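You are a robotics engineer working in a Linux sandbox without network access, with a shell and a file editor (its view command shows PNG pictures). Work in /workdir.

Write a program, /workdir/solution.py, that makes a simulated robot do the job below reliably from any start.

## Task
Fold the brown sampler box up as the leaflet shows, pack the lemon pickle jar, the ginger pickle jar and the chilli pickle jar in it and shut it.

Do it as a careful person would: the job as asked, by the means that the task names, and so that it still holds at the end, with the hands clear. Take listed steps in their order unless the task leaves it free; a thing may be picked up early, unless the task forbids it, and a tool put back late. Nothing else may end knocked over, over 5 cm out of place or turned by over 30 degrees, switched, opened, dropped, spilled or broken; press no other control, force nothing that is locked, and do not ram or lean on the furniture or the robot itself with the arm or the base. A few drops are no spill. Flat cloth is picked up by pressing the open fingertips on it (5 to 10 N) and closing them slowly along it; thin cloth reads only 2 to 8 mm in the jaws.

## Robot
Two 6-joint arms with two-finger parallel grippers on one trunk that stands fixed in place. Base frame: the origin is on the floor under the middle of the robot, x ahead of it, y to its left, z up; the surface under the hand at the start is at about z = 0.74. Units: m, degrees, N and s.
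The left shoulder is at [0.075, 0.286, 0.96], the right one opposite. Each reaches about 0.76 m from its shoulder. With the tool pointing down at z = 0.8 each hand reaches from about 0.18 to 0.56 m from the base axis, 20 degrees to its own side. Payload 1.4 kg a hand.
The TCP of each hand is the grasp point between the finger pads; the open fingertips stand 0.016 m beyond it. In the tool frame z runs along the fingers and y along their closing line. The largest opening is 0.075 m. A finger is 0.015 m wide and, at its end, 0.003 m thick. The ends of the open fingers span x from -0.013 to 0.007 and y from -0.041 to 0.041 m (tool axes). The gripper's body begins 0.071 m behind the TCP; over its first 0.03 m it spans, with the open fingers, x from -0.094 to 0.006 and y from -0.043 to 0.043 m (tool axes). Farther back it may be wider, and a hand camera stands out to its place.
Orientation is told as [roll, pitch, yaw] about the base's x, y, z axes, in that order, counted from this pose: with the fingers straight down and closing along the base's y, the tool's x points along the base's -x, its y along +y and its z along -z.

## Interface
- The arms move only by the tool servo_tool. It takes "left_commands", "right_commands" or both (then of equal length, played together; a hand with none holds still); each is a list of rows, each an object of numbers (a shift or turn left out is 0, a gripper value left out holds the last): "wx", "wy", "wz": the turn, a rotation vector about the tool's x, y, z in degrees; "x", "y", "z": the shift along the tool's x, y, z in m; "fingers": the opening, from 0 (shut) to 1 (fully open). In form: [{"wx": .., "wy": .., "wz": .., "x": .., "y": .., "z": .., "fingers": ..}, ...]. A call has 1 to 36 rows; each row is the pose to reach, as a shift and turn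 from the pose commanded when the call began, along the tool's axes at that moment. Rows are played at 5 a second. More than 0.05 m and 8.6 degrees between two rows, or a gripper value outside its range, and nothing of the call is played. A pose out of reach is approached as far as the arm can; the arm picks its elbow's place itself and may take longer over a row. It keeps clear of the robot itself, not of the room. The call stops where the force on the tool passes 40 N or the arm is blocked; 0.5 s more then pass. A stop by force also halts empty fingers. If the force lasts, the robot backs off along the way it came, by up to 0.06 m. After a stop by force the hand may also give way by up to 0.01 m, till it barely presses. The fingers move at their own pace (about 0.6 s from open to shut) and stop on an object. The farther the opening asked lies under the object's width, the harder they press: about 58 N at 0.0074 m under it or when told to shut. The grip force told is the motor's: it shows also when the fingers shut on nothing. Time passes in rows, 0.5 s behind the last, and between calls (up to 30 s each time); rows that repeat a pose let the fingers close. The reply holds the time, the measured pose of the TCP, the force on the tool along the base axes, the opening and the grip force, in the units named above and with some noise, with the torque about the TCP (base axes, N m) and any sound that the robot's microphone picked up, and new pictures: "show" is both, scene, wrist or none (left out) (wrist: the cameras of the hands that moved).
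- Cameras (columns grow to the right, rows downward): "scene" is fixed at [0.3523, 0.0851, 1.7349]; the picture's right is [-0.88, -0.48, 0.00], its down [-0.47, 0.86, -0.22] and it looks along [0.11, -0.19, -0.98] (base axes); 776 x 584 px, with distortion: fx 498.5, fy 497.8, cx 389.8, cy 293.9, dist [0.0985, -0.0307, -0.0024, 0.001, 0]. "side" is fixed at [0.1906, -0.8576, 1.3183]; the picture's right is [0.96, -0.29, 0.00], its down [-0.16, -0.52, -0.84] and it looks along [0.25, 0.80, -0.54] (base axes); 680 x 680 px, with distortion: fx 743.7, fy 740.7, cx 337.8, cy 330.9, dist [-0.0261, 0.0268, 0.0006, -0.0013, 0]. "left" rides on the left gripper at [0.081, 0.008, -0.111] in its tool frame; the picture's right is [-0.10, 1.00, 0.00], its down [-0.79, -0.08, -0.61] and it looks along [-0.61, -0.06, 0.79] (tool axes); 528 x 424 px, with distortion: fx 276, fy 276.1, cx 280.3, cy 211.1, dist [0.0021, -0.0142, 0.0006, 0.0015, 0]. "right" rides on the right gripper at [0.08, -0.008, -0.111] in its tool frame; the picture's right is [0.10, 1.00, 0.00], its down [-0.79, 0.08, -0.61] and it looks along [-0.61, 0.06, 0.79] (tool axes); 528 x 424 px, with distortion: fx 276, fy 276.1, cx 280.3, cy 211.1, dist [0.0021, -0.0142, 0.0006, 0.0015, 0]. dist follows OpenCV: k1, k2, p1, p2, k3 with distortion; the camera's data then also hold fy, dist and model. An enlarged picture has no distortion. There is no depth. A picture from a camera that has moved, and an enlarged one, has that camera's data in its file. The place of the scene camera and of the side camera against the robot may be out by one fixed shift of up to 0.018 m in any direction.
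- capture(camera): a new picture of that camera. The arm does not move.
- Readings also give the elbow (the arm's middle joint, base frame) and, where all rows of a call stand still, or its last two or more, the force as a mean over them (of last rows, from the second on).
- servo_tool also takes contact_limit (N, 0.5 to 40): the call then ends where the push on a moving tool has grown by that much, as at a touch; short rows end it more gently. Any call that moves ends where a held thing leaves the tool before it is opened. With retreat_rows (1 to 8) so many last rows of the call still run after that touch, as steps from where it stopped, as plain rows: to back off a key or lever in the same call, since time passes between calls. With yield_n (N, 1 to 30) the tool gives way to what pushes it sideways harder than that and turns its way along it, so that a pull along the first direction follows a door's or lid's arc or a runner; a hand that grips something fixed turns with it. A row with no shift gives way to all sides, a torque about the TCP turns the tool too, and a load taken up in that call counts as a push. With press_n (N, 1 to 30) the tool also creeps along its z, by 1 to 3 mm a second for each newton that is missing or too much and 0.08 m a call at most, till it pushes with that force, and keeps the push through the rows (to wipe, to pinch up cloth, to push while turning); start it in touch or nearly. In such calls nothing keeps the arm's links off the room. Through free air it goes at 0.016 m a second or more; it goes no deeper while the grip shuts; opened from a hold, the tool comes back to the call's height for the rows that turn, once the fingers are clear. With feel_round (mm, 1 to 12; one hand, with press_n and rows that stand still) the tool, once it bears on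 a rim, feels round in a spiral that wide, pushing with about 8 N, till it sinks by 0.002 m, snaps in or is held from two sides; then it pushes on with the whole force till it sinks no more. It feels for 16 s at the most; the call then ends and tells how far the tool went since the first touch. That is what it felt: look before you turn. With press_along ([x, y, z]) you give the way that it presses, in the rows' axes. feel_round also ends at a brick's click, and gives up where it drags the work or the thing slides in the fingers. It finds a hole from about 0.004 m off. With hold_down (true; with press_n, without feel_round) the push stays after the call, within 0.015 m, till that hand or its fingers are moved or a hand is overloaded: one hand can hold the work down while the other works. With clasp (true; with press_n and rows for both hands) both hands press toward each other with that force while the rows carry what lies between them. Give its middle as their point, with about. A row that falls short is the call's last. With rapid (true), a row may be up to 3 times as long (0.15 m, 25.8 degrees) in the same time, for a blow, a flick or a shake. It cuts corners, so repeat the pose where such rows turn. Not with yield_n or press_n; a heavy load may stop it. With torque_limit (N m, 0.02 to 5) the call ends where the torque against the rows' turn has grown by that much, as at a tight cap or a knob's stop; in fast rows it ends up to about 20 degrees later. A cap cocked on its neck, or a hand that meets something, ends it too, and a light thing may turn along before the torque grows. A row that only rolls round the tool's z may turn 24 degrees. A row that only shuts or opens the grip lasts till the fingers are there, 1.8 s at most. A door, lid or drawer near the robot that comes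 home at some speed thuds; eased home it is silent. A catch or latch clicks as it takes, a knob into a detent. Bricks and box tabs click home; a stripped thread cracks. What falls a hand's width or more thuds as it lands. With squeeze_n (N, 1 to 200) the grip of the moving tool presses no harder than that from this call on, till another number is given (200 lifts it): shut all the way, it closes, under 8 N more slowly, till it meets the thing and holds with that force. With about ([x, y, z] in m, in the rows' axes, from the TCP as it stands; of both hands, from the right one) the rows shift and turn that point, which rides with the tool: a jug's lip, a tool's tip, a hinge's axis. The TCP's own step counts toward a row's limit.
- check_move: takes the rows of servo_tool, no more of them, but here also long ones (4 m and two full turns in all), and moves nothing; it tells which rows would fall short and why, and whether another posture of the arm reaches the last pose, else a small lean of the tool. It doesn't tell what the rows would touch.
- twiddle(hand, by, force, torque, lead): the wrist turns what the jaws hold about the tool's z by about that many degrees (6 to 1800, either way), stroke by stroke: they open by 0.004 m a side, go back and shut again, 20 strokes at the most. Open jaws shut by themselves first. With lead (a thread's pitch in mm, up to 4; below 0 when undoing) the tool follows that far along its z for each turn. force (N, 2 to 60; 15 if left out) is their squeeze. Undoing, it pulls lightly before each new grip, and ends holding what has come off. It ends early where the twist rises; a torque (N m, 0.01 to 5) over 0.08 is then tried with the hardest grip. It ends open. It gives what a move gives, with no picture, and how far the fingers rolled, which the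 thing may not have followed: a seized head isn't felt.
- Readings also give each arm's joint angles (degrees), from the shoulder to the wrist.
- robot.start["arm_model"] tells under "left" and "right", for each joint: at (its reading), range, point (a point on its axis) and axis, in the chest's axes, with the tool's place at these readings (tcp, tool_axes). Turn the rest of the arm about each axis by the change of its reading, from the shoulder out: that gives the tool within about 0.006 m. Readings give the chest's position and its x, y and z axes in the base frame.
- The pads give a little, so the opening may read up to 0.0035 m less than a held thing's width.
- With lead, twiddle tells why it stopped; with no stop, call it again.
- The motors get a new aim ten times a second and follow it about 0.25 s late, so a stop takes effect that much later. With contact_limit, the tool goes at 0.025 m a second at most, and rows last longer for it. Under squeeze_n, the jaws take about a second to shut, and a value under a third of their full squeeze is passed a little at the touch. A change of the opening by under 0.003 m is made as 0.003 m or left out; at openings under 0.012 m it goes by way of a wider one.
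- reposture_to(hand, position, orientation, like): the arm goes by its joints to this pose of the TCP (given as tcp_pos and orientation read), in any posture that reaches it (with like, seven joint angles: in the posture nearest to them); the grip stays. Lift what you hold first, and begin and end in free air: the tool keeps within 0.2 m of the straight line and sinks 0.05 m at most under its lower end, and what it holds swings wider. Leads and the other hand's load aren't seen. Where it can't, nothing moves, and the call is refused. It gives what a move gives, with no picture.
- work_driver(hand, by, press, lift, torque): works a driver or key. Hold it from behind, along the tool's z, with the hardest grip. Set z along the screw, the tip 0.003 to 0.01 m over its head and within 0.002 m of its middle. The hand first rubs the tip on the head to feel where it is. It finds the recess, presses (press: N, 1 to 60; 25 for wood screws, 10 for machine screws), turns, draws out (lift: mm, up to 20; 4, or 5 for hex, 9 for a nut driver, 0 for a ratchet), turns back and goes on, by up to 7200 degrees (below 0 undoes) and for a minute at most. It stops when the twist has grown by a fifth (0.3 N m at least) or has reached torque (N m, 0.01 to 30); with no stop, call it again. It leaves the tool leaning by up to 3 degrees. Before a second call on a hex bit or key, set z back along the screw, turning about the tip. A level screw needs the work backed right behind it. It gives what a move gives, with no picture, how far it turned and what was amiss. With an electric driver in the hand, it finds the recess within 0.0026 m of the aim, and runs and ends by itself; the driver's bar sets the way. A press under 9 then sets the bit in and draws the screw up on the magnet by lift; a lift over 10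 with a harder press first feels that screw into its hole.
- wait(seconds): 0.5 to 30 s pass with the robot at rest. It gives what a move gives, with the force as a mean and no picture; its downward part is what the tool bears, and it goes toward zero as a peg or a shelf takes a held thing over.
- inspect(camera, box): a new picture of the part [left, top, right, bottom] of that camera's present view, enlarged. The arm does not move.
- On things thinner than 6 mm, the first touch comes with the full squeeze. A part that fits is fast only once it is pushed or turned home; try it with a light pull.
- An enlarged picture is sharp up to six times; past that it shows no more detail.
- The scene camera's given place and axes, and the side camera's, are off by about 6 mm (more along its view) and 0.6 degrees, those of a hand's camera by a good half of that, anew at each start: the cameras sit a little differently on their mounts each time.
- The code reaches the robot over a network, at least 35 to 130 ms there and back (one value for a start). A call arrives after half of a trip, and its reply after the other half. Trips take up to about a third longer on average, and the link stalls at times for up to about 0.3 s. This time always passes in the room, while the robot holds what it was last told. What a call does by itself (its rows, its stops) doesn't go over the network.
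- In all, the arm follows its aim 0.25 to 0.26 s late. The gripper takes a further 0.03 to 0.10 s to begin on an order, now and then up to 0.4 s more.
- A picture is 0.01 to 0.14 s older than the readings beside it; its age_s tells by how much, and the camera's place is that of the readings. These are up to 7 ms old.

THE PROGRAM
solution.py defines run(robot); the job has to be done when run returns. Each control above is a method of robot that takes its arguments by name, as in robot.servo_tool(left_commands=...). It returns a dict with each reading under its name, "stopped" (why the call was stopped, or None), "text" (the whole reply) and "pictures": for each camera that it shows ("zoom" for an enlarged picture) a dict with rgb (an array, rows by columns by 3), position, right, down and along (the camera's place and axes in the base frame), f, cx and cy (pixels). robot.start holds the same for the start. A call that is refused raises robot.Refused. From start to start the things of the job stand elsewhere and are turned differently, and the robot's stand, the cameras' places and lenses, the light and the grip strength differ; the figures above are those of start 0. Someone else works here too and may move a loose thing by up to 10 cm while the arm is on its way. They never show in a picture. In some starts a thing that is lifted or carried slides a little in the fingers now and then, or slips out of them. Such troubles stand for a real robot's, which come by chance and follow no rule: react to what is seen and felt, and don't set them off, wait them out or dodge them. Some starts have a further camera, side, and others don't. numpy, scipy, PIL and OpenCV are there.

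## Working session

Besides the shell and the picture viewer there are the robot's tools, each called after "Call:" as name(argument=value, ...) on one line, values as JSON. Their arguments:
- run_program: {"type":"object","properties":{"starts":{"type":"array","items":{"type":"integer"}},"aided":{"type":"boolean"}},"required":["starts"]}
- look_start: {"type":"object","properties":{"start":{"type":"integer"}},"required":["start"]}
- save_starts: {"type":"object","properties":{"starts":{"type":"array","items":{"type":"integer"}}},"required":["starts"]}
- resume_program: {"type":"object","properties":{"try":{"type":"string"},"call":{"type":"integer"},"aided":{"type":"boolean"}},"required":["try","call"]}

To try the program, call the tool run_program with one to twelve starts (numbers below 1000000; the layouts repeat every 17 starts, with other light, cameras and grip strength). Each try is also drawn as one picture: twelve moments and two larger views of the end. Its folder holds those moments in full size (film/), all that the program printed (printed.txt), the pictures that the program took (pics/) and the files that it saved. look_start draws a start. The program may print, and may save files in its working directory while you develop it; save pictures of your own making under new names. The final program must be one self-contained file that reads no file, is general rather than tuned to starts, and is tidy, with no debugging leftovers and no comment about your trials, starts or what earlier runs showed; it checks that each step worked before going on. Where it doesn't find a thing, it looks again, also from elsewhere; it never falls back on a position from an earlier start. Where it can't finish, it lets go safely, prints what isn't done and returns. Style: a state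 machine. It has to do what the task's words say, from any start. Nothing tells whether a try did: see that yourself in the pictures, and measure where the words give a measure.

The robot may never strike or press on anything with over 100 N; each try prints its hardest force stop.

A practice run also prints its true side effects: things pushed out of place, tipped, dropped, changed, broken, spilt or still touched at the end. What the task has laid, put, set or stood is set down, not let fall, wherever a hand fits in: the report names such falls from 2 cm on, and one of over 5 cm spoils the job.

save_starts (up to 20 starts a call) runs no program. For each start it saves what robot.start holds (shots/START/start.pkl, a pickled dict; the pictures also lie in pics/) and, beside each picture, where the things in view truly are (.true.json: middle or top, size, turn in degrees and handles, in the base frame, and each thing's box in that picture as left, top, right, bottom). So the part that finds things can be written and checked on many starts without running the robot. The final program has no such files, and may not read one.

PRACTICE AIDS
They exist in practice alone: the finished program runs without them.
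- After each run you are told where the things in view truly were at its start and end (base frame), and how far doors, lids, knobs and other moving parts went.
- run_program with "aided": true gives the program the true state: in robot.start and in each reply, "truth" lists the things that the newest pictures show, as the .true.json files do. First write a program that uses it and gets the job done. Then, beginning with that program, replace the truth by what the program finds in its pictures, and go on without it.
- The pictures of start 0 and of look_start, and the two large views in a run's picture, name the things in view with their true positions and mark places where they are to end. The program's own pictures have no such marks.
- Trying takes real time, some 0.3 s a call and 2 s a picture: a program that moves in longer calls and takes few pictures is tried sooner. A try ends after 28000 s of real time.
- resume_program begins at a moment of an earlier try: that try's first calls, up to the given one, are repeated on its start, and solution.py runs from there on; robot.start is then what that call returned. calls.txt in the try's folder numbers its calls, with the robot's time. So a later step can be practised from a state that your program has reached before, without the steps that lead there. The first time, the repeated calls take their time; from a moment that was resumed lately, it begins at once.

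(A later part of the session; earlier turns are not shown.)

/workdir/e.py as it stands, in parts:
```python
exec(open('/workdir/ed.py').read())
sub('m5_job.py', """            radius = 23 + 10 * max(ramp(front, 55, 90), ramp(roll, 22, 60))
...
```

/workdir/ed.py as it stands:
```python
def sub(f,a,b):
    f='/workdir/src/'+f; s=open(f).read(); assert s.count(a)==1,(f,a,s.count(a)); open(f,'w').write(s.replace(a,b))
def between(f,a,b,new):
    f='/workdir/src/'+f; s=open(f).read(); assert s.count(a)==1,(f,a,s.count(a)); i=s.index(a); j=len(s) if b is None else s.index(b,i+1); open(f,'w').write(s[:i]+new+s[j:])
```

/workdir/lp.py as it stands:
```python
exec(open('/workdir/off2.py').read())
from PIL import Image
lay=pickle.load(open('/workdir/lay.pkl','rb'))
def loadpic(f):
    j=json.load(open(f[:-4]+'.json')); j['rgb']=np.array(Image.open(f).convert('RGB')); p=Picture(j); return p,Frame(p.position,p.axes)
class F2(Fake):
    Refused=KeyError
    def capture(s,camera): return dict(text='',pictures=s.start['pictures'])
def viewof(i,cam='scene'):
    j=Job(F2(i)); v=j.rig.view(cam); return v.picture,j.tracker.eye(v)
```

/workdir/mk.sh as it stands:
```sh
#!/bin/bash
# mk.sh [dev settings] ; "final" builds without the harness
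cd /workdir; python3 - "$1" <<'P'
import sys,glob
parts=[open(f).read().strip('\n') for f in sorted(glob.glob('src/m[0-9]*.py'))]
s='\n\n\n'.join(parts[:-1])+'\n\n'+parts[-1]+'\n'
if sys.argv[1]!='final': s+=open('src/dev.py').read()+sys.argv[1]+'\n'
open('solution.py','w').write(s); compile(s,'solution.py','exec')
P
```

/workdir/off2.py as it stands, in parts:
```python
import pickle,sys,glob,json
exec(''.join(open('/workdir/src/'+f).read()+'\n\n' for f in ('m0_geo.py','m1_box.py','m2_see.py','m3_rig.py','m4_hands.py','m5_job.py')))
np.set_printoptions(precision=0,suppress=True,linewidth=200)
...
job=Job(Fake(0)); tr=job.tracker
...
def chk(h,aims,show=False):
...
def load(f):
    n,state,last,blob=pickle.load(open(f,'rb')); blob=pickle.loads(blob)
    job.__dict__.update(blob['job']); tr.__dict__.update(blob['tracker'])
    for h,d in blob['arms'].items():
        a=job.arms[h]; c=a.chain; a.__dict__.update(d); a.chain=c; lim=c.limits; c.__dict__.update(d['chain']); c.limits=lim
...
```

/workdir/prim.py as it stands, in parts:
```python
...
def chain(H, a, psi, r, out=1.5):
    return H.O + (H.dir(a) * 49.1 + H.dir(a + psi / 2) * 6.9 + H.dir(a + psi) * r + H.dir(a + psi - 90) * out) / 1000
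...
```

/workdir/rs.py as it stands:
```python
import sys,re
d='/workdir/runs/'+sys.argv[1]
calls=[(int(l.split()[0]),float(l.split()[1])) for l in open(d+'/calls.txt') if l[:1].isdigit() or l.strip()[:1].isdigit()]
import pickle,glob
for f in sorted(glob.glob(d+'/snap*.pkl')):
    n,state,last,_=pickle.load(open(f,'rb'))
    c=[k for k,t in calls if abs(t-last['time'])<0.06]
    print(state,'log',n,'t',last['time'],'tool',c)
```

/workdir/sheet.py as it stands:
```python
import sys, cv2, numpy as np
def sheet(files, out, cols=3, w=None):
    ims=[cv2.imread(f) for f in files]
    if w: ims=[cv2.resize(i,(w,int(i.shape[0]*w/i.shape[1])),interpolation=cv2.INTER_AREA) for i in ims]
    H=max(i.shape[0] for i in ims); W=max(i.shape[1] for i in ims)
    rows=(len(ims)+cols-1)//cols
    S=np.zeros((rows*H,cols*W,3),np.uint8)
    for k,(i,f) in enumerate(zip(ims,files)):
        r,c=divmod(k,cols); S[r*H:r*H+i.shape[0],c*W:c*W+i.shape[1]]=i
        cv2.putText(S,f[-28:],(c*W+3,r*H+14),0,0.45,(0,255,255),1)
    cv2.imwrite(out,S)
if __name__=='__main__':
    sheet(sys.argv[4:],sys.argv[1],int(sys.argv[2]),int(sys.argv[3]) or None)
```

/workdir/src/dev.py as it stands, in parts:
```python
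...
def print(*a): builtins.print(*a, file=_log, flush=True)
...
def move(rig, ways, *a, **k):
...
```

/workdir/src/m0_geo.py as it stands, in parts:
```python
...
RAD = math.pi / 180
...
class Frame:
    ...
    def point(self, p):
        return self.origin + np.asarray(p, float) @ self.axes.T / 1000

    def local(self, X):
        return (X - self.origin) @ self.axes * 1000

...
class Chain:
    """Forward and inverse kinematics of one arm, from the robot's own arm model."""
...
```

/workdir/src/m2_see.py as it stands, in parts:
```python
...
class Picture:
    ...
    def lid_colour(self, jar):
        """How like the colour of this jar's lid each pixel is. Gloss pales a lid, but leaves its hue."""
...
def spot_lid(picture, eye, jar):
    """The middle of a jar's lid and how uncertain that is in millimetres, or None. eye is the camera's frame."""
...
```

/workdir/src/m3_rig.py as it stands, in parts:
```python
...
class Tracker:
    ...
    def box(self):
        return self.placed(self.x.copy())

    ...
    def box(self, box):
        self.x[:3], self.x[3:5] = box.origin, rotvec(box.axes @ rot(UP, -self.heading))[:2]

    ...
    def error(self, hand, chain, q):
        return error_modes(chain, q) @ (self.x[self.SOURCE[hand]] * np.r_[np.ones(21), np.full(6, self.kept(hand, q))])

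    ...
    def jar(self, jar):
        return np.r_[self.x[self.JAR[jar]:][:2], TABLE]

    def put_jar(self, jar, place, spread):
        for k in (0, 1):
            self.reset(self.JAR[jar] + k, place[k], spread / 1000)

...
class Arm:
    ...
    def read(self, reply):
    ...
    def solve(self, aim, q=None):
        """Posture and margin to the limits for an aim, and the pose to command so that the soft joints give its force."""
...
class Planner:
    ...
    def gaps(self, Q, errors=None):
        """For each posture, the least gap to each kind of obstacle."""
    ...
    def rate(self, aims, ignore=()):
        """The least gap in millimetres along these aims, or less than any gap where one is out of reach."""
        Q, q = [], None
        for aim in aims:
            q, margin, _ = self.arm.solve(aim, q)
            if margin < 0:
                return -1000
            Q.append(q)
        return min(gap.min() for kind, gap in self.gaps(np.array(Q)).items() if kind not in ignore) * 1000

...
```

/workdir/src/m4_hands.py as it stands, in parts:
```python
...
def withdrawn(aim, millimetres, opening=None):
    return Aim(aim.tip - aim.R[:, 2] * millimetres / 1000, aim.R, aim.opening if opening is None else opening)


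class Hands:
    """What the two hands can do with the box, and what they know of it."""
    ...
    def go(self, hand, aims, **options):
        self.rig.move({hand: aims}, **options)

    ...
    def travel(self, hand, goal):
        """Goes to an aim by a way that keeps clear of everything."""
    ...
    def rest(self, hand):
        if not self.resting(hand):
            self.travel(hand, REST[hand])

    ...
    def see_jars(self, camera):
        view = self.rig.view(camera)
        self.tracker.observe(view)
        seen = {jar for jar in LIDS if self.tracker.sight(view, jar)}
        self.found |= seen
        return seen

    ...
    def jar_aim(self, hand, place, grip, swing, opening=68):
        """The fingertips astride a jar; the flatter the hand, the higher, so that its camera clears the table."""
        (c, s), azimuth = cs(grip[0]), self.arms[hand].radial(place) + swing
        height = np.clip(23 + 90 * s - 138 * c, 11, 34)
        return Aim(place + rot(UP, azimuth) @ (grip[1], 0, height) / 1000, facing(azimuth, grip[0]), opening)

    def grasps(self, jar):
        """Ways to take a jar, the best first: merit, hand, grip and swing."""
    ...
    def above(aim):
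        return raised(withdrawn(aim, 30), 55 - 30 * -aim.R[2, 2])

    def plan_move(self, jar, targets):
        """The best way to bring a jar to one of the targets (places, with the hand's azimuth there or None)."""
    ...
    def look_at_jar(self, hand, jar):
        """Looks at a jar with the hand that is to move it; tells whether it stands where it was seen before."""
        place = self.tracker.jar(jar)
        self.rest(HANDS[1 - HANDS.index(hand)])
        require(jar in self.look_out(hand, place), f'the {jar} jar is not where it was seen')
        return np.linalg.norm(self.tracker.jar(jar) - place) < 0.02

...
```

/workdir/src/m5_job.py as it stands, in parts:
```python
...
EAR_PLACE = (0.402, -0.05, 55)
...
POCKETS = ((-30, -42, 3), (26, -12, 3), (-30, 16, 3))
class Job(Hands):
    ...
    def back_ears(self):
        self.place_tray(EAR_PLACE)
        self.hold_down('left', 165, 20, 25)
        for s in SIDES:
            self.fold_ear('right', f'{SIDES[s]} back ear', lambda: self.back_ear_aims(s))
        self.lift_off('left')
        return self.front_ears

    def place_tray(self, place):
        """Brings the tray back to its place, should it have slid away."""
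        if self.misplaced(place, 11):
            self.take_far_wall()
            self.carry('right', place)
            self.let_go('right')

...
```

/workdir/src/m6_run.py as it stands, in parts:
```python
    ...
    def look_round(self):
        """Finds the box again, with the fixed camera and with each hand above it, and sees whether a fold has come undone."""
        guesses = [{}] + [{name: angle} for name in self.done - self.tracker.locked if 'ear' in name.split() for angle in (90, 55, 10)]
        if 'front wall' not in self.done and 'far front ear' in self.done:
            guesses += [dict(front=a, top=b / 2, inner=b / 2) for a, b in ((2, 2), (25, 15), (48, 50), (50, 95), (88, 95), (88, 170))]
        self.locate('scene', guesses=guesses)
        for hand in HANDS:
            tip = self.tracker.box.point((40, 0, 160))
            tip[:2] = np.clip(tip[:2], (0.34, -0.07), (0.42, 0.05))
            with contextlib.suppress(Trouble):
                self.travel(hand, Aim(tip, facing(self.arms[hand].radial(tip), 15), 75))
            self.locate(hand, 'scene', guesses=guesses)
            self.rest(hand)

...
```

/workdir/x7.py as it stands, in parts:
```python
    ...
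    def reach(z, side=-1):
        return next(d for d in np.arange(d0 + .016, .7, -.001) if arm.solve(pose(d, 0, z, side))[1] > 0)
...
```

View /workdir/v/a.png

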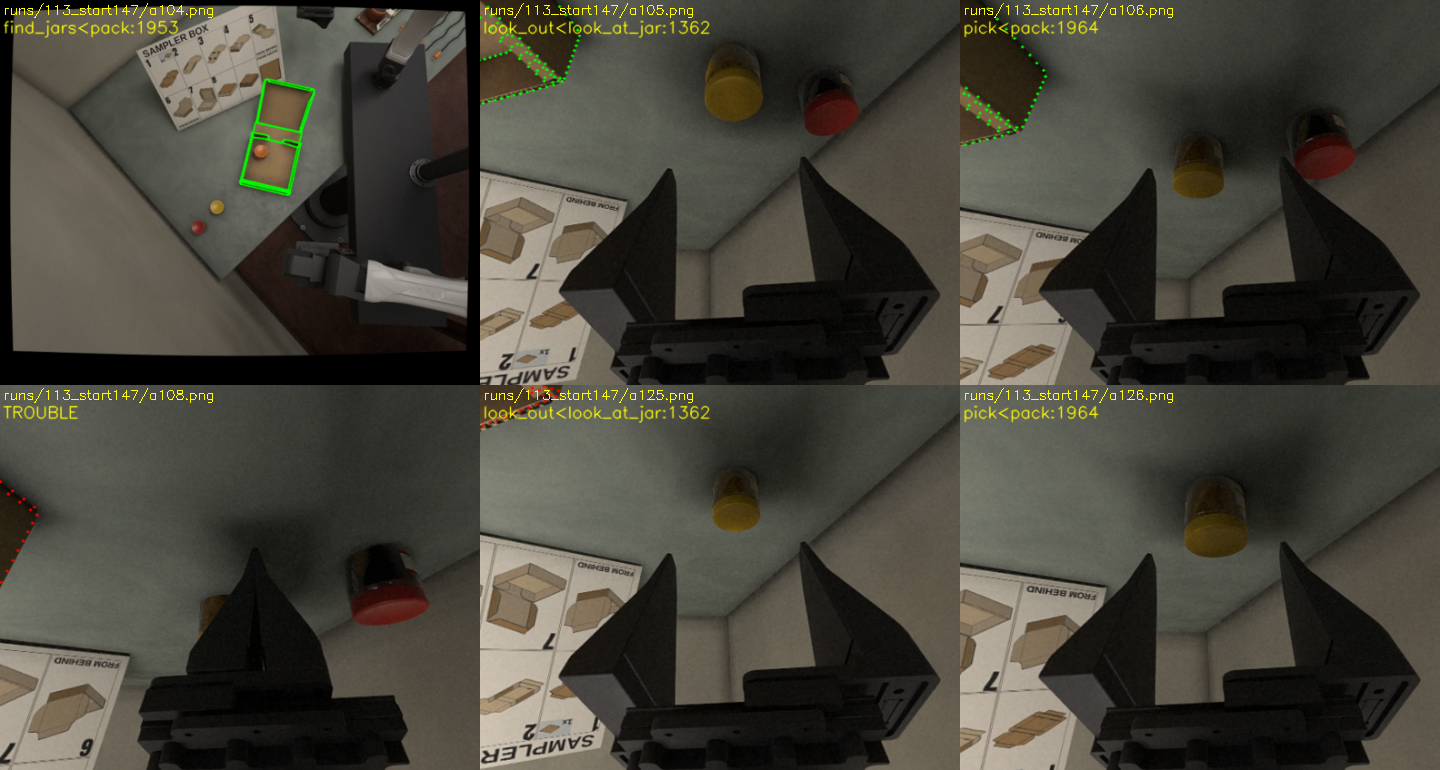

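```bash
cd /workdir && python3 sheet.py v/a.png 3 480 runs/113_start147/a{127,128,140,141,153,154}.png; python3 rs.py 113_start147 | tail -8; sed -n '/^def spot_lid/,/^def spot_box/p' src/m2_see.py; grep -n "^3[2-3][0-9]" runs/113_start147/calls.txt | cut -c1-200 | sed -n 8,16p
```

```text
pack log 302 t 700.9 tool [301]
pack log 316 t 724.8 tool [315, 316]
recover log 330 t 740.5 tool [327]
clear_table log 345 t 783.2 tool [345, 346]
pack log 346 t 783.2 tool [345, 346]
recover log 356 t 794.5 tool [353, 354]
clear_table log 370 t 836.5 tool [370, 371]
pack log 371 t 836.5 tool [370, 371]
def spot_lid(picture, eye, jar):
    """The middle of a jar's lid and how uncertain that is in millimetres, or None. eye is the camera's frame."""
    mask = cv2.morphologyEx((picture.lid_colour(jar) > 0.5).astype(np.uint8), cv2.MORPH_CLOSE, np.ones((3, 3)))
    best = 0.5, None
    for contour in cv2.findContours(mask, cv2.RETR_EXTERNAL, cv2.CHAIN_APPROX_NONE)[0]:
        hull = cv2.convexHull(contour).astype(np.float32)
        m = cv2.moments(hull)
        if m['m00'] < 40:
            continue
        ray = eye.axes @ np.r_[(np.array([m['m10'], m['m01']]) / m['m00'] - picture.centre) / picture.f, 1]
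        place = eye.origin + ray * (LID_HEIGHT - eye.origin[2]) / min(ray[2], -0.05)
        if place[0] - place[1] < 0.15 or np.linalg.norm(place[:2] - (0.5, 0)) > 0.45:
            continue
        model = cv2.convexHull(picture.pixels(eye.local(place + lid_rim(-3.5, 3.5)) / 1000).astype(np.float32))
        common = cv2.intersectConvexConvex(hull, model)[0]
        fit = common / (m['m00'] + cv2.contourArea(model) - common) * (cv2.contourArea(contour) / m['m00']) ** 0.5
        if fit > best[0]:
            best = fit, (place, hull[:, 0])
    return best[1] and fit_rim(picture, eye, *best[1])


def fit_rim(picture, eye, place, patch):
    """Lays a lid's upper rim on the outline of its patch of colour, on the side away from the jar's label."""
    def pixels(X):
        return picture.pixels(eye.local(X) / 1000)

    def misses(place):
        gaps = (pixels(place + lid_rim(3)) @ normals).max(0) - (patch @ normals).max(0) - 0.5
        return np.r_[gaps * eye.local(place)[2] / picture.f, (place[2] - LID_HEIGHT) * 250]

    normals = np.array([cs(bearing(pixels(place + UP * 0.01) - pixels(place)) + a) for a in range(-90, 91, 15)]).T
    for _ in range(3):
        slopes = np.array([misses(place + step) - misses(place) for step in np.eye(3) / 1000]).T
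        place = place - np.linalg.lstsq(slopes, misses(place), rcond=None)[0] / 1000
    ray = place - eye.origin
    return eye.origin + ray * (LID_HEIGHT - eye.origin[2]) / min(ray[2], -0.01), 1 + 2 * np.sqrt(np.mean(misses(place) ** 2))


def spot_box(picture, eye, surface, centre, headings):
327:327 740.5 s servo_tool
328:328 740.6 s inspect
329:329 740.7 s capture
330:330 740.9 s capture
331:331 742.1 s servo_tool
332:332 742.9 s servo_tool
333:333 744.0 s servo_tool
334:334 747.4 s servo_tool
335:335 748.2 s reposture_to
```

View /workdir/v/a.png

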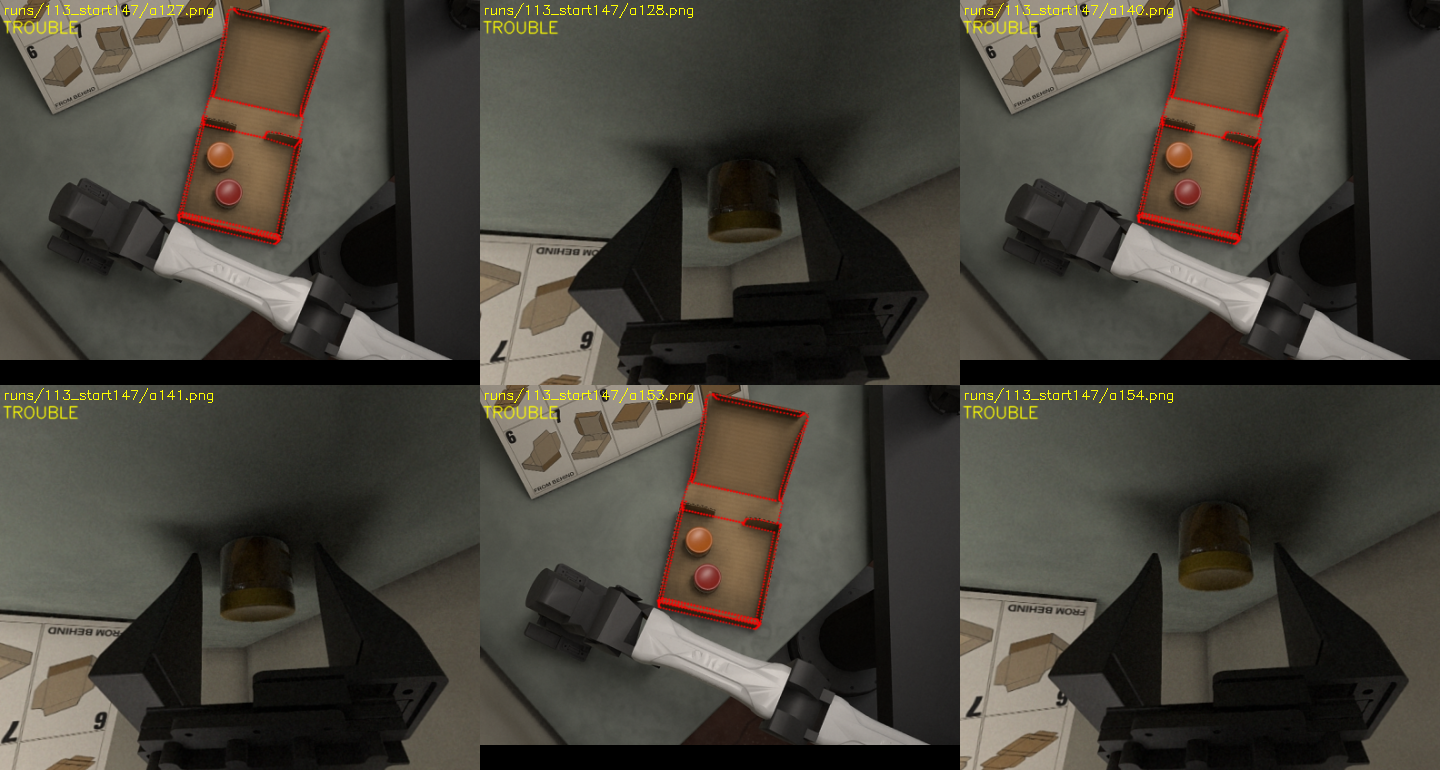

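```bash
cd /workdir && cat > t51.py <<'E'
exec(open('lp.py').read())
load('runs/113_start147/snap316.pkl'); job.stowed={j:tr.box.local(tr.jar(j)) for j in ('ginger','chilli')}
print(tr.jar('lemon')*1000, job.grasps('lemon')[:4])
m=job.plan_move('lemon',[(tr.box.point(POCKETS[2]),tr.heading-90)]); print(m)
aim=job.jar_aim(m.hand,tr.jar('lemon'),m.grip,m.swing)
print(chk(m.hand,[job.above(aim),withdrawn(aim,15),aim],True))
a=job.arms['left']; q=a.solve(aim)[0]; print(tr.error('left',a.chain,q)*1000, np.degrees(a.chain.limits).T)
E
python3 t51.py; sed -n '/^class Chain/,$p' src/m0_geo.py
```

```text
[642.  63. 740.] [(12.8, 'left', (30, 5), 0), (10.6, 'left', (38, 7), 0), (8.399999999999999, 'left', (45, 8), 0), (8.1, 'left', (38, 7), -25)]
Move(hand='left', grip=(30, 5), swing=0, place=array([ 0., -0.,  1.]), last_swing=np.float64(36.64447589309958))
   [23. 69. 35. 41. 91.  2.] 20 {}
   [23. 75. 33. 37. 91.  2.] 18 {'table': 21, 'jar': 9}
   [23. 83. 21. 42. 91.  2.] 6 {'table': 8, 'jar': 9}
(6, {'table': 8, 'wall': 96, 'jar': 9, 'leaflet': 156, 'chest': 136, 'head': 209, 'card': 38, 'arm': 434}, array([23., 83., 21., 42., 91.,  2.]))
[ -3.  16. -10.  40.  69. -17.] [[-147.  -87.   15.  -87.    3. -117.]
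 [ 172.  117.  174.   87.  177.  117.]]
class Chain:
    """Forward and inverse kinematics of one arm, from the robot's own arm model."""
    JOINTS = [0, 1, 3, 4, 5, 6]
    ELBOW = 15

    def __init__(self, model, chest):
        self.zero = np.array(model['at'])[self.JOINTS] * RAD
        self.limits = (np.array(model['range'])[self.JOINTS] + (1, -1)) * RAD
        self.limits[2, 0] = self.ELBOW * RAD
        self.points = np.array(model['point'])[self.JOINTS] + chest
        self.axes = unit(np.array(model['axis'])[self.JOINTS])
        self.skews = np.array([skew(axis) for axis in self.axes])
        u, _, v = np.linalg.svd(np.array(model['tool_axes']).T)
        self.tool = u @ v
        self.tip = np.array(model['tcp']) + chest + self.tool[:, 2] * TIP

    def forward(self, q):
        """Fingertips, tool axes and each joint's point and axis; q may be a stack of postures."""
        d = (q - self.zero)[..., None, None]
        turns = np.eye(3) + np.sin(d) * self.skews + (1 - np.cos(d)) * (self.skews @ self.skews)
        R, t, points, axes = np.eye(3) + 0 * d[..., 0, :, :], 0, [], []
        for i in range(6):
            points.append(R @ self.points[i] + t)
            axes.append(R @ self.axes[i])
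            R = R @ turns[..., i, :, :]
            t = points[-1] - R @ self.points[i]
        return R @ self.tip + t, R @ self.tool, np.stack(points, -2), np.stack(axes, -2)

    def jacobian(self, q):
        tip, R, points, axes = self.forward(q)
        return tip, R, np.vstack([np.cross(axes, tip - points).T, axes.T])

    def inverse(self, tip, R, q=None):
        """The joint angles that come nearest to a pose, in its place before its turn, and their margin:
        the least distance to a limit in degrees or, below zero, the miss in units of 2 mm and 5 degrees."""
        if q is None:
            azimuth, found = bearing(tip - R[:, 2] * 0.17 - self.points[0]) * RAD * np.sign(self.axes[0][2]), []
            for roll in (0, -1.3, 1.3):
                found.append(self.inverse(tip, R, [azimuth, 0.6, 1.7, 0.5, 1.57, roll]))
                if found[-1][1] > -1:
                    break
            return max(found, key=lambda solution: solution[1])
        low, high = self.limits.T
        q = np.clip(q, low, high)
        for per_radian in (100, 1 / (5 * RAD)):
            weights = np.repeat([500, per_radian], 3)
            for _ in range(15):
                reached, axes, J = self.jacobian(q)
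                error, J = np.r_[tip - reached, rotvec(R @ axes.T)] * weights, J * weights[:, None]
                if np.linalg.norm(error) < 0.05:
                    return q, np.minimum(q - low, high - q).min() / RAD
                for _ in range(3):
                    dq = np.linalg.solve(J.T @ J + 10 * np.eye(6), J.T @ error)
                    J[:, (q <= low) & (dq < 0) | (q >= high) & (dq > 0)] = 0
                if np.abs(dq).max() < 1e-4:
                    break
                q = np.clip(q + dq * min(1, 0.4 / np.abs(dq).max()), low, high)
        return q, -np.linalg.norm(error)
```

```bash
cd /workdir && cat > x10.py <<'E'
def pick(self, jar, move):
    hand = move.hand; arm = self.arms[hand]
    self.look_at_jar(hand, jar)
    place = self.tracker.jar(jar)
    self.travel(hand, self.above(self.jar_aim(hand, place, move.grip, move.swing, 75)))
    self.tracker.put_jar(jar, place, 10)
    self.see_jars(hand)
    aim = self.jar_aim(hand, self.tracker.jar(jar), move.grip, move.swing)
    print(move, place * 1000, self.tracker.jar(jar) * 1000)
    for a in [self.above(aim)] + [withdrawn(aim, k) for k in (25, 20, 15, 10, 6, 3, 0, 0)]:
        q, m, cmd = arm.solve(a, arm.q)
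        try: self.go(hand, [a], pace=0.5, contact_limit=30) if 0 else self.go(hand, [a], pace=0.5)
        except Trouble as t: print(t); break
        finally: print('want', np.degrees(q), round(m), 'got', arm.joints, 'miss', (arm.reading[0] - cmd[0]) * 1000, 'F', arm.force, self.rig.robot.last['left_elbow'])
    raise SystemExit
Hands.pick = pick
FROM = 'pack'
E
./mk.sh "$(cat x10.py)"
```

```text
(no output)
```

Call:
resume_program(try="113_start147", call=316, aided=true)

```text
start 147: the program ran to its end; ended at 738 s after 9 calls; force stops 1, the hardest at 40 N; side effects: none; picture: runs/114_start147/film.png
truly, at the start (base frame, m): brown sampler box middle [0.409, -0.085, 0.741], turned 140.0 degrees; lemon pickle jar middle [0.552, 0.082, 0.76], turned 103.0 degrees; brown sampler box inside top [0.408, -0.086, 0.743], turned 140.0 degrees; ginger pickle jar middle [0.499, 0.156, 0.76], turned -120.0 degrees; chilli pickle jar middle [0.634, 0.183, 0.76], turned 136.0 degrees; brown sampler box back wall middle [0.337, -0.17, 0.741], turned to -0.0 degrees (shut 90.0, open 0.0); brown sampler box right back ear middle [0.256, -0.102, 0.741], turned to 0.0 degrees (shut 90.0, open 0.0); brown sampler box right side middle [0.327, -0.017, 0.741], turned to 0.0 degrees (shut 90.0, open 0.0); brown sampler box lid middle [0.269, -0.251, 0.741], turned to 0.0 degrees (shut 90.0, open 0.0); brown sampler box right lid wing middle [0.193, -0.192, 0.741], turned to 0.0 degrees (shut 90.0, open 0.0); brown sampler box left back ear middle [0.419, -0.238, 0.741], turned to 0.0 degrees (shut 90.0, open 0.0); brown sampler box left side middle [0.49, -0.153, 0.741], turned to 0.0 degrees (shut 90.0, open 0.0); brown sampler box left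 lid wing middle [0.34, -0.315, 0.741], turned to 0.0 degrees (shut 90.0, open 0.0); brown sampler box front wall middle [0.48, 0.0, 0.741], turned to -0.0 degrees (shut 90.0, open 0.0); brown sampler box right front ear middle [0.4, 0.069, 0.741], turned to -0.0 degrees (shut 90.0, open 0.0); brown sampler box wall top middle [0.498, 0.022, 0.741], turned to -0.0 degrees (shut 90.0, open 0.0)
truly, at the end (base frame, m): brown sampler box middle [0.407, -0.037, 0.741], turned 169.0 degrees; lemon pickle jar middle [0.647, 0.056, 0.76], turned 110.0 degrees; brown sampler box inside top [0.407, -0.039, 0.743], turned 169.0 degrees; ginger pickle jar middle [0.441, -0.074, 0.763], turned -114.0 degrees; chilli pickle jar middle [0.426, -0.013, 0.763], turned 135.0 degrees; brown sampler box left front ear middle [0.475, 0.034, 0.767], turned to 89.6 degrees (shut 90.0, open 0.0); brown sampler box left side middle [0.487, -0.053, 0.766], turned to 88.7 degrees (shut 90.0, open 0.0); brown sampler box lid flap middle [0.364, -0.255, 0.902], turned to 65.8 degrees (shut 90.0, open 0.0); brown sampler box front wall middle [0.424, 0.048, 0.766], turned to 89.5 degrees (shut 90.0, open 0.0); brown sampler box wall top middle [0.423, 0.044, 0.791], turned to 78.0 degrees (shut 90.0, open 0.0); brown sampler box inner wall middle [0.422, 0.041, 0.768], turned to 100.9 degrees (shut 90.0, open 0.0); brown sampler box right lid wing middle [0.3, -0.189, 0.833], turned to 94.9 degrees (shut 90.0, open 0.0); brown sampler box lid middle [0.371, -0.217, 0.819], turned to 39.2 degrees (shut 90.0, open 0.0); brown sampler box left back ear middle [0.444, -0.13, 0.767], turned to 88.5 degrees (shut 90.0, open 0.0); brown sampler box right front ear middle [0.371, 0.055, 0.767], turned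 to 89.6 degrees (shut 90.0, open 0.0); brown sampler box left lid wing middle [0.448, -0.218, 0.833], turned to 94.6 degrees (shut 90.0, open 0.0)
truly, parts that move: brown sampler box back wall turns from 90 (shut) to 0 (open) degrees: -0 at the start, -1.7 to 29.8 on the way, 14.3 at the end; brown sampler box right back ear turns from 90 (shut) to 0 (open) degrees: 0 at the start, -16.6 to 153.4 on the way, 88.8 at the end; brown sampler box right side turns from 90 (shut) to 0 (open) degrees: 0 at the start, 0 to 143.5 on the way, 88.7 at the end; brown sampler box lid turns from 90 (shut) to 0 (open) degrees: 0 at the start, -2.8 to 58.7 on the way, 39.2 at the end; brown sampler box right lid wing turns from 90 (shut) to 0 (open) degrees: 0 at the start, 0 to 172 on the way, 94.9 at the end; brown sampler box left back ear turns from 90 (shut) to 0 (open) degrees: 0 at the start, -16.6 to 90.7 on the way, 88.5 at the end; brown sampler box left side turns from 90 (shut) to 0 (open) degrees: 0 at the start, 0 to 143.5 on the way, 88.7 at the end; brown sampler box left lid wing turns from 90 (shut) to 0 (open) degrees: 0 at the start, -0.1 to 172 on the way, 94.6 at the end
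```

```bash
cd /workdir && cat runs/114*/log.txt | cut -c1-220
```

```text
resumed 0.0003 /workdir/runs/113_start147/snap316.pkl
== pack call 316 t725 cpu2
  a0 S place_box:1943 0:18.4/0.74 fro=90+0 top=78-1 inn=101+1 lid=39-2 fla=66+5 FFea=90+0 Fwi=95+5 Nwa=89-0 NFea=90+1 Nwi=95+10 box(407 -37 79 t0) err(-4 5 -0.4)
  a2 L look_out<look_at_jar:1362 NONE Fwa=89-1 FBea=88-83
  a3 L pick<pack:1964 NONE
Move(hand='left', grip=(30, 5), swing=0, place=array([ 0., -0.,  1.]), last_swing=np.float64(36.66324609423671)) [642.  63. 740.] [699.  34. 740.]
want [24. 82. 15. 36. 91.  2.] -2 got [24. 76.  0. 26. 30. 91.  2.] miss [ 1. -2.  8.] F [-7.  2.  1.] [0.313, 0.1891, 1.023]
   ! pick<pack:1964 stopped in row 2 (left hand): the force on the tool passed its limit at 40 N
stopped in row 2 (left hand): the force on the tool passed its limit at 40 N (the readings are from after the stop); the commanded pose is now the measured one
want [24. 86. 15. 32. 91.  2.] -2 got [24. 79.  0. 27. 29. 91.  2.] miss [-11.   4.  -1.] F [ 7. -2. -0.] [0.316, 0.1881, 1.009]
END call 325 t738 cpu4
```

```bash
cd /workdir && grep "nudge\|pick\|set_down" runs/113_start146/trace.txt | cut -c1-100 | sed -n 13,30p; ls runs/114_start147/pics | grep left.png | tr '\n' ' '; cat > t52.py <<'E'
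exec(open('lp.py').read())
fs=sorted(glob.glob('runs/114_start147/pics/*left.png'))[-2:]+[f for f in sorted(glob.glob('runs/113_start147/pics/*left.png')) if 280<int(f.split('/')[-1][:3])<296]
out=[]
for f in fs:
    p,eye=loadpic(f); r=spot_lid(p,eye,'lemon'); print(f[-12:],r and (r[0]*1000,round(r[1],1)))
    m=p.lid_colour('lemon'); im=np.clip(p.rgb[:,:,::-1]*2.,0,255).astype(np.uint8)
    cv2.drawContours(im,cv2.findContours((m>.5).astype(np.uint8),cv2.RETR_EXTERNAL,cv2.CHAIN_APPROX_NONE)[0],-1,(255,0,0),1); out.append(cv2.resize(im[20:240,180:420],None,fx=1.6,fy=1.6))
cv2.imwrite('v/a.png',np.hstack(out[:4]))
E
python3 t52.py
```

```text
276 travel<nudge_jar:1423 l tip[ 153. -356.   69.] F[-1. -8. -2.] |8| w0.0 g42
277 nudge_jar<shift_jar:1430 l tip[  92. -345.   62.] F[-1.  4. -1.] |4| w0.0 g41
283 travel<pick:1371 r tip[  45. -324.   75.] F[-7.  9.  2.] |12| w74.7 g0
285 pick<pack:1964 r tip[  58. -343.   18.] F[-5.  6.  2.] |8| w67.7 g0
286 pinch<pick:1378 r tip[  59. -344.   20.] F[ 3. -5.  2.] |7| w43.0 g54
287 set_down<pack:1965 r tip[-30.   9.  89.] F[ 2. -1. -4.] |5| w42.9 g54
290 set_down<pack:1965 r tip[-31.   6.  20.] F[-2.  0.  4.] |4| w43.0 g54
291 set_down<pack:1965 r tip[-30.  19.  99.] F[ 3. -1. -2.] |4| w54.0 g0
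359_left.png 364_left.png 366_left.png 364_left.png (array([686.,  32., 776.]), np.float64(3.4))
366_left.png None
288_left.png None
```

View /workdir/v/a.png

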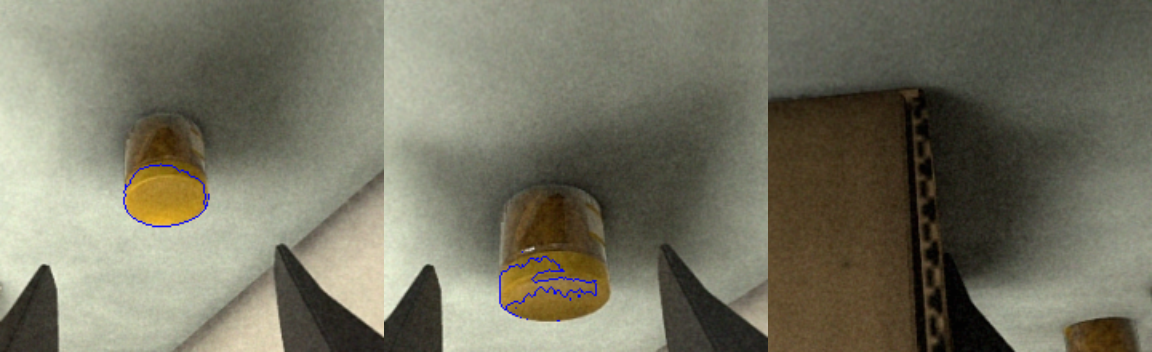

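```bash
cd /workdir && cat t44.py | head -40; python3 - <<'E'
import cv2,numpy as np,glob
im=cv2.imread('/workdir/runs/114_start147/pics/366_left.png')[:,:,::-1].astype(float)
for y in range(140,222,8): print(y,[im[y-1:y+2,x-1:x+2].mean((0,1)).round().astype(int).tolist() for x in (262,285,308)])
for d in sorted(glob.glob('/workdir/runs/11[23]_*')+glob.glob('/workdir/runs/109_*')):
    if '112_' in d[:18]: continue
    f=sorted(glob.glob(d+'/pics/*left.png')); print(d[-12:],[int(np.median(cv2.imread(x)[:170,:,2])) for x in f[1:3]+f[-6:]],end='; ')
E
```

```text
from t27 import *
import sys,random
S=[];random.seed(1)
F=[f for f in glob.glob('runs/109_*/pics/*.png') if 'side' not in f]; random.shuffle(F)
for f in F[:260]+['runs/109_start121/pics/327_left.png']:
    p,eye=loadpic(f)
    for jar in LIDS:
        r=spot_lid(p,eye,jar)
        if r:
            X=eye.local(r[0])/1000; uv=p.pixels(X); h=36/X[2]*p.f/1000; k=55/h
            im=cv2.warpAffine(p.rgb[:,:,::-1],np.array([[k,0,55-k*uv[0]],[0,k,55-k*uv[1]]]),(110,110),flags=cv2.INTER_CUBIC)
            for w in (p.pixels(eye.local(r[0]+lid_rim(3))/1000)-uv)*k+55: cv2.circle(im,tuple(w.round().astype(int).tolist()),1,(0,255,0),-1)
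            cv2.putText(im,'%.1f %s'%(r[1],f.split('_')[-1][0]),(0,12),0,.45,(255,255,255)); S.append((r[1],im,X[2]))
print(len(S),np.percentile([s[0] for s in S],[10,50,75,90,97])*10)
last=S[-1]; S.sort(key=lambda s:-s[0]); near=[s for s in S if s[2]<.2]
P=S[:24]+S[24::max(1,len(S)//12)][:11]+[last]+near[::max(1,len(near)//12)][:12]
cv2.imwrite('v/a.png',np.vstack([np.hstack([s[1] for s in P[i:i+12]]) for i in range(0,48,12)]))
140 [[36, 38, 32], [27, 23, 15], [22, 21, 16]]
148 [[43, 38, 27], [32, 20, 5], [38, 32, 16]]
156 [[47, 39, 24], [31, 20, 5], [48, 44, 35]]
164 [[49, 39, 22], [34, 23, 3], [41, 34, 20]]
172 [[49, 39, 22], [44, 33, 17], [37, 31, 21]]
180 [[55, 43, 23], [63, 49, 12], [41, 31, 12]]
188 [[72, 56, 15], [66, 51, 11], [49, 37, 8]]
196 [[85, 66, 19], [76, 61, 34], [65, 52, 25]]
204 [[84, 66, 27], [72, 57, 25], [61, 48, 19]]
212 [[71, 56, 18], [64, 49, 18], [59, 43, 14]]
220 [[100, 102, 90], [75, 67, 45], [96, 99, 88]]
109_start112 [98, 93, 47, 80, 81, 47, 45, 46]; 109_start119 [106, 105, 91, 55, 46, 86, 56, 38]; 109_start120 [112, 105, 76, 102, 95, 64, 98, 90]; 109_start121 [128, 131, 102, 96, 94, 75, 72, 78]; 109_start122 [126, 115, 124, 51, 130, 48, 129, 53]; 109_start123 [119, 104, 91, 87, 76, 32, 83, 82]; 109_start124 [146, 139, 85, 111, 122, 83, 126, 119]; 109_start126 [147, 117, 88, 99, 93, 55, 89, 91]; 113_start142 [109, 86, 47, 44, 42, 41, 74, 80]; 113_start144 [148, 145, 111, 102, 80, 45, 105, 121]; 113_start145 [119, 106, 81, 77, 83, 56, 90, 83]; 113_start146 [135, 128, 98, 94, 102, 57, 91, 106]; 113_start147 [126, 94, 67, 59, 81, 78, 59, 57]; 113_start148 [134, 127, 90, 99, 84, 40, 92, 92]; 113_start149 [127, 107, 73, 97, 91, 60, 89, 85]; 113_start150 [170, 138, 109, 68, 109, 94, 117, 73]; 
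```

```bash
cd /workdir && grep "pick\|set_down" runs/113_start150/trace.txt | cut -c1-100; python3 sheet.py v/a.png 4 400 runs/113_start150/a{099,100,101,103,110,111,112,113}.png
```

```text
24 travel<pick:1371 l tip[216. 117.  68.] F[ 0. -1.  2.] |3| w75.0 g0
26 pick<shift_jar:1438 l tip[223. 105.  11.] F[-3.  3.  1.] |4| w68.0 g0
27 pinch<pick:1378 l tip[223. 105.  11.] F[-2.  3. -0.] |4| w42.8 g56
28 set_down<shift_jar:1439 l tip[275. 141.  30.] F[ 3. -3. -1.] |4| w42.8 g56
29 set_down<shift_jar:1439 l tip[276. 141.  12.] F[0. 1. 0.] |1| w42.8 g56
30 set_down<shift_jar:1439 l tip[273. 143.  96.] F[-1. -0. -2.] |2| w53.8 g0
264 travel<pick:1371 l tip[ 179. -110.   69.] F[-1. -5. -0.] |5| w75.0 g0
266 pick<pack:1964 l tip[ 175. -118.   12.] F[-0. -3.  1.] |3| w68.0 g0
267 pinch<pick:1378 l tip[ 175. -118.   12.] F[0. 0. 2.] |2| w43.0 g56
268 set_down<pack:1965 l tip[127. -99.  82.] F[-1. -0. -0.] |1| w0.0 g43
```

View /workdir/v/a.png

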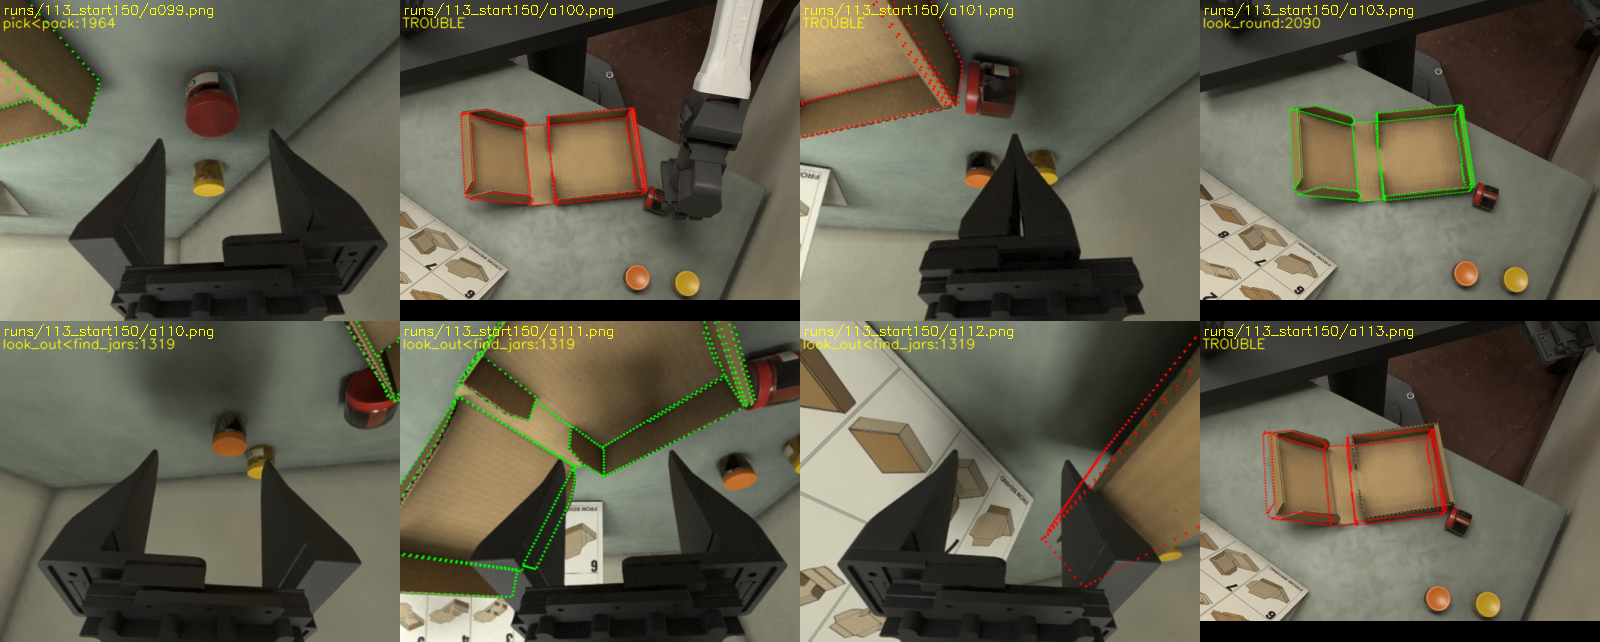

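```bash
cd /workdir && python3 - <<'E'
exec(open('/workdir/ed.py').read())
sub('m0_geo.py','ELBOW = 15','ELBOW = 25')
sub('m3_rig.py','''        """The least gap in millimetres along these aims, or less than any gap where one is out of reach."""''','''        """The least gap in millimetres along these aims. An arm that is nearly stretched counts as a small gap."""''')
sub('m3_rig.py','''        return min(gap.min() for kind, gap in self.gaps(np.array(Q)).items() if kind not in ignore) * 1000''','''        gaps = [gap.min() * 1000 for kind, gap in self.gaps(np.array(Q)).items() if kind not in ignore]
        return min(*gaps, (np.min(Q, 0)[2] / RAD - Chain.ELBOW) * 0.8)''')
sub('m5_job.py','''        self.place_tray(EAR_PLACE)
        self.hold_down''','''        self.place_tray(EAR_PLACE)
        self.rest('right')
        self.hold_down''')
sub('m6_run.py','''        guesses = [{}] + [{name: angle} for name in self.done - self.tracker.locked if 'ear' in name.split() for angle in (90, 55, 10)]
        if 'front wall' not in self.done and 'far front ear' in self.done:
''','''        guesses = [{}]
        if 'front wall' not in self.done:
            guesses += [{name: angle} for name in self.done if 'ear' in name.split() for angle in (90, 55, 10)]
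        if 'front wall' not in self.done and 'far front ear' in self.done:
''')
E
sed -n '/== lower_lid/,/== recover/p' runs/113_start142/log.txt | cut -c1-170; for s in 142 144 149 146; do echo $s; grep "press_lid" runs/113_start$s/trace.txt | cut -c1-90 | tail -2; done; grep "tuck_flap" runs/113_start142/trace.txt | cut -c1-100;  python3 sheet.py v/a.png 4 400 runs/113_start142/a{123,124,125,126}.png
```

```text
== lower_lid call 311 t708 cpu159
  a122 R approach<lower_lid:1984 0:10.7/0.99 fla=66-1 box(384 -34 77 t0) err(13 3 -1.2)
  a123 LS lower_lid:1993 0:17.0/0.85 [bac 77] [lid 78] bac=85-7 lid=70+7 box(391 -19 76 t0) err(15 5 -0.6)
== tuck_flap call 322 t728 cpu163
  a125 LS tuck_flap:2012 0:28.7/0.71 [bac 56] [lid 57] [fla 69] bac=56-0 lid=57+0 fla=47+22 box(393 -25 74 t0) err(14 1 -0.8)
TROUBLE the flap did not go in [('tuck_flap', 2013)]
  a127-129 
tuck_flap: the flap did not go in
== recover call 330 t740 cpu168
== lower_lid call 341 t759 cpu174
  a133 R approach<lower_lid:1984 0:12.5/0.98 bac=50-0 FBea=89-0 err(14 3 -0.9)
  a134 LS lower_lid:1993 0:18.9/0.70 [bac 89] [lid 66] bac=87+3 lid=69-3 fla=47+7 box(398 -16 74 t0) err(14 0 -0.8)
== tuck_flap call 352 t781 cpu177
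  a136 LS tuck_flap:2012 0:36.5/0.93 [bac 87] [lid 93] [fla 88] bac=88-1 lid=94-1 fla=86+2
== press_lid call 357 t792 cpu182
== inspect call 363 t818 cpu183
  a139 LS inspect:2036 0:40.4/0.92 [bac 86] [lid 95] [fla 87] top=87-10 inn=93+9 fla=84+4 Nwa=90-3
The box is folded, packed and shut.
END call 367 t831 cpu189
142
361 press_lid:2029 r tip[60.  1. 79.] F[-0. -0. -2.] |2| w0.0 g38
362 press_lid:2029 r tip[80.  0. 79.] F[ 7. -5. -1.] |9| w0.0 g38
144
317 press_lid:2029 r tip[59.  1. 79.] F[ 1.  0. -0.] |1| w0.0 g39
318 press_lid:2029 r tip[81.  1. 81.] F[ 7. -3. -0.] |7| w0.0 g37
149
328 press_lid:2029 r tip[61.  0. 79.] F[ 4. -2. -1.] |4| w0.0 g42
329 press_lid:2029 r tip[82. -0. 78.] F[-5.  3. -1.] |6| w0.0 g42
146
316 press_lid:2029 r tip[59.  1. 78.] F[-4.  2. -1.] |5| w0.0 g42
317 press_lid:2029 r tip[79. -0. 79.] F[-0.  1. -2.] |2| w0.0 g42
323 tuck_flap:2006 l tip[ 51. -11.  89.] F[16.  7. 22.] |28| w23.5 g0
324 tuck_flap:2008 l tip[73. -2. 53.] F[ 2.  5. 16.] |17| w68.5 g0
325 tuck_flap:2009 l tip[141.  -1. 104.] F[ 0. -4. -1.] |4| w60.3 g0
325 tuck_flap:2009 r tip[-114.   13.  122.] F[ 0.  0. -3.] |3| w74.9 g0
353 tuck_flap:2006 l tip[65. -0. 68.] F[1. 3. 1.] |3| w24.8 g1
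354 tuck_flap:2008 l tip[82. -2. 46.] F[-1.  0.  4.] |4| w59.0 g0
355 tuck_flap:2009 l tip[143.  -0. 104.] F[0. 1. 0.] |1| w59.0 g0
355 tuck_flap:2009 r tip[-104.   11.  124.] F[ 0. -1. -1.] |2| w74.9 g0
```

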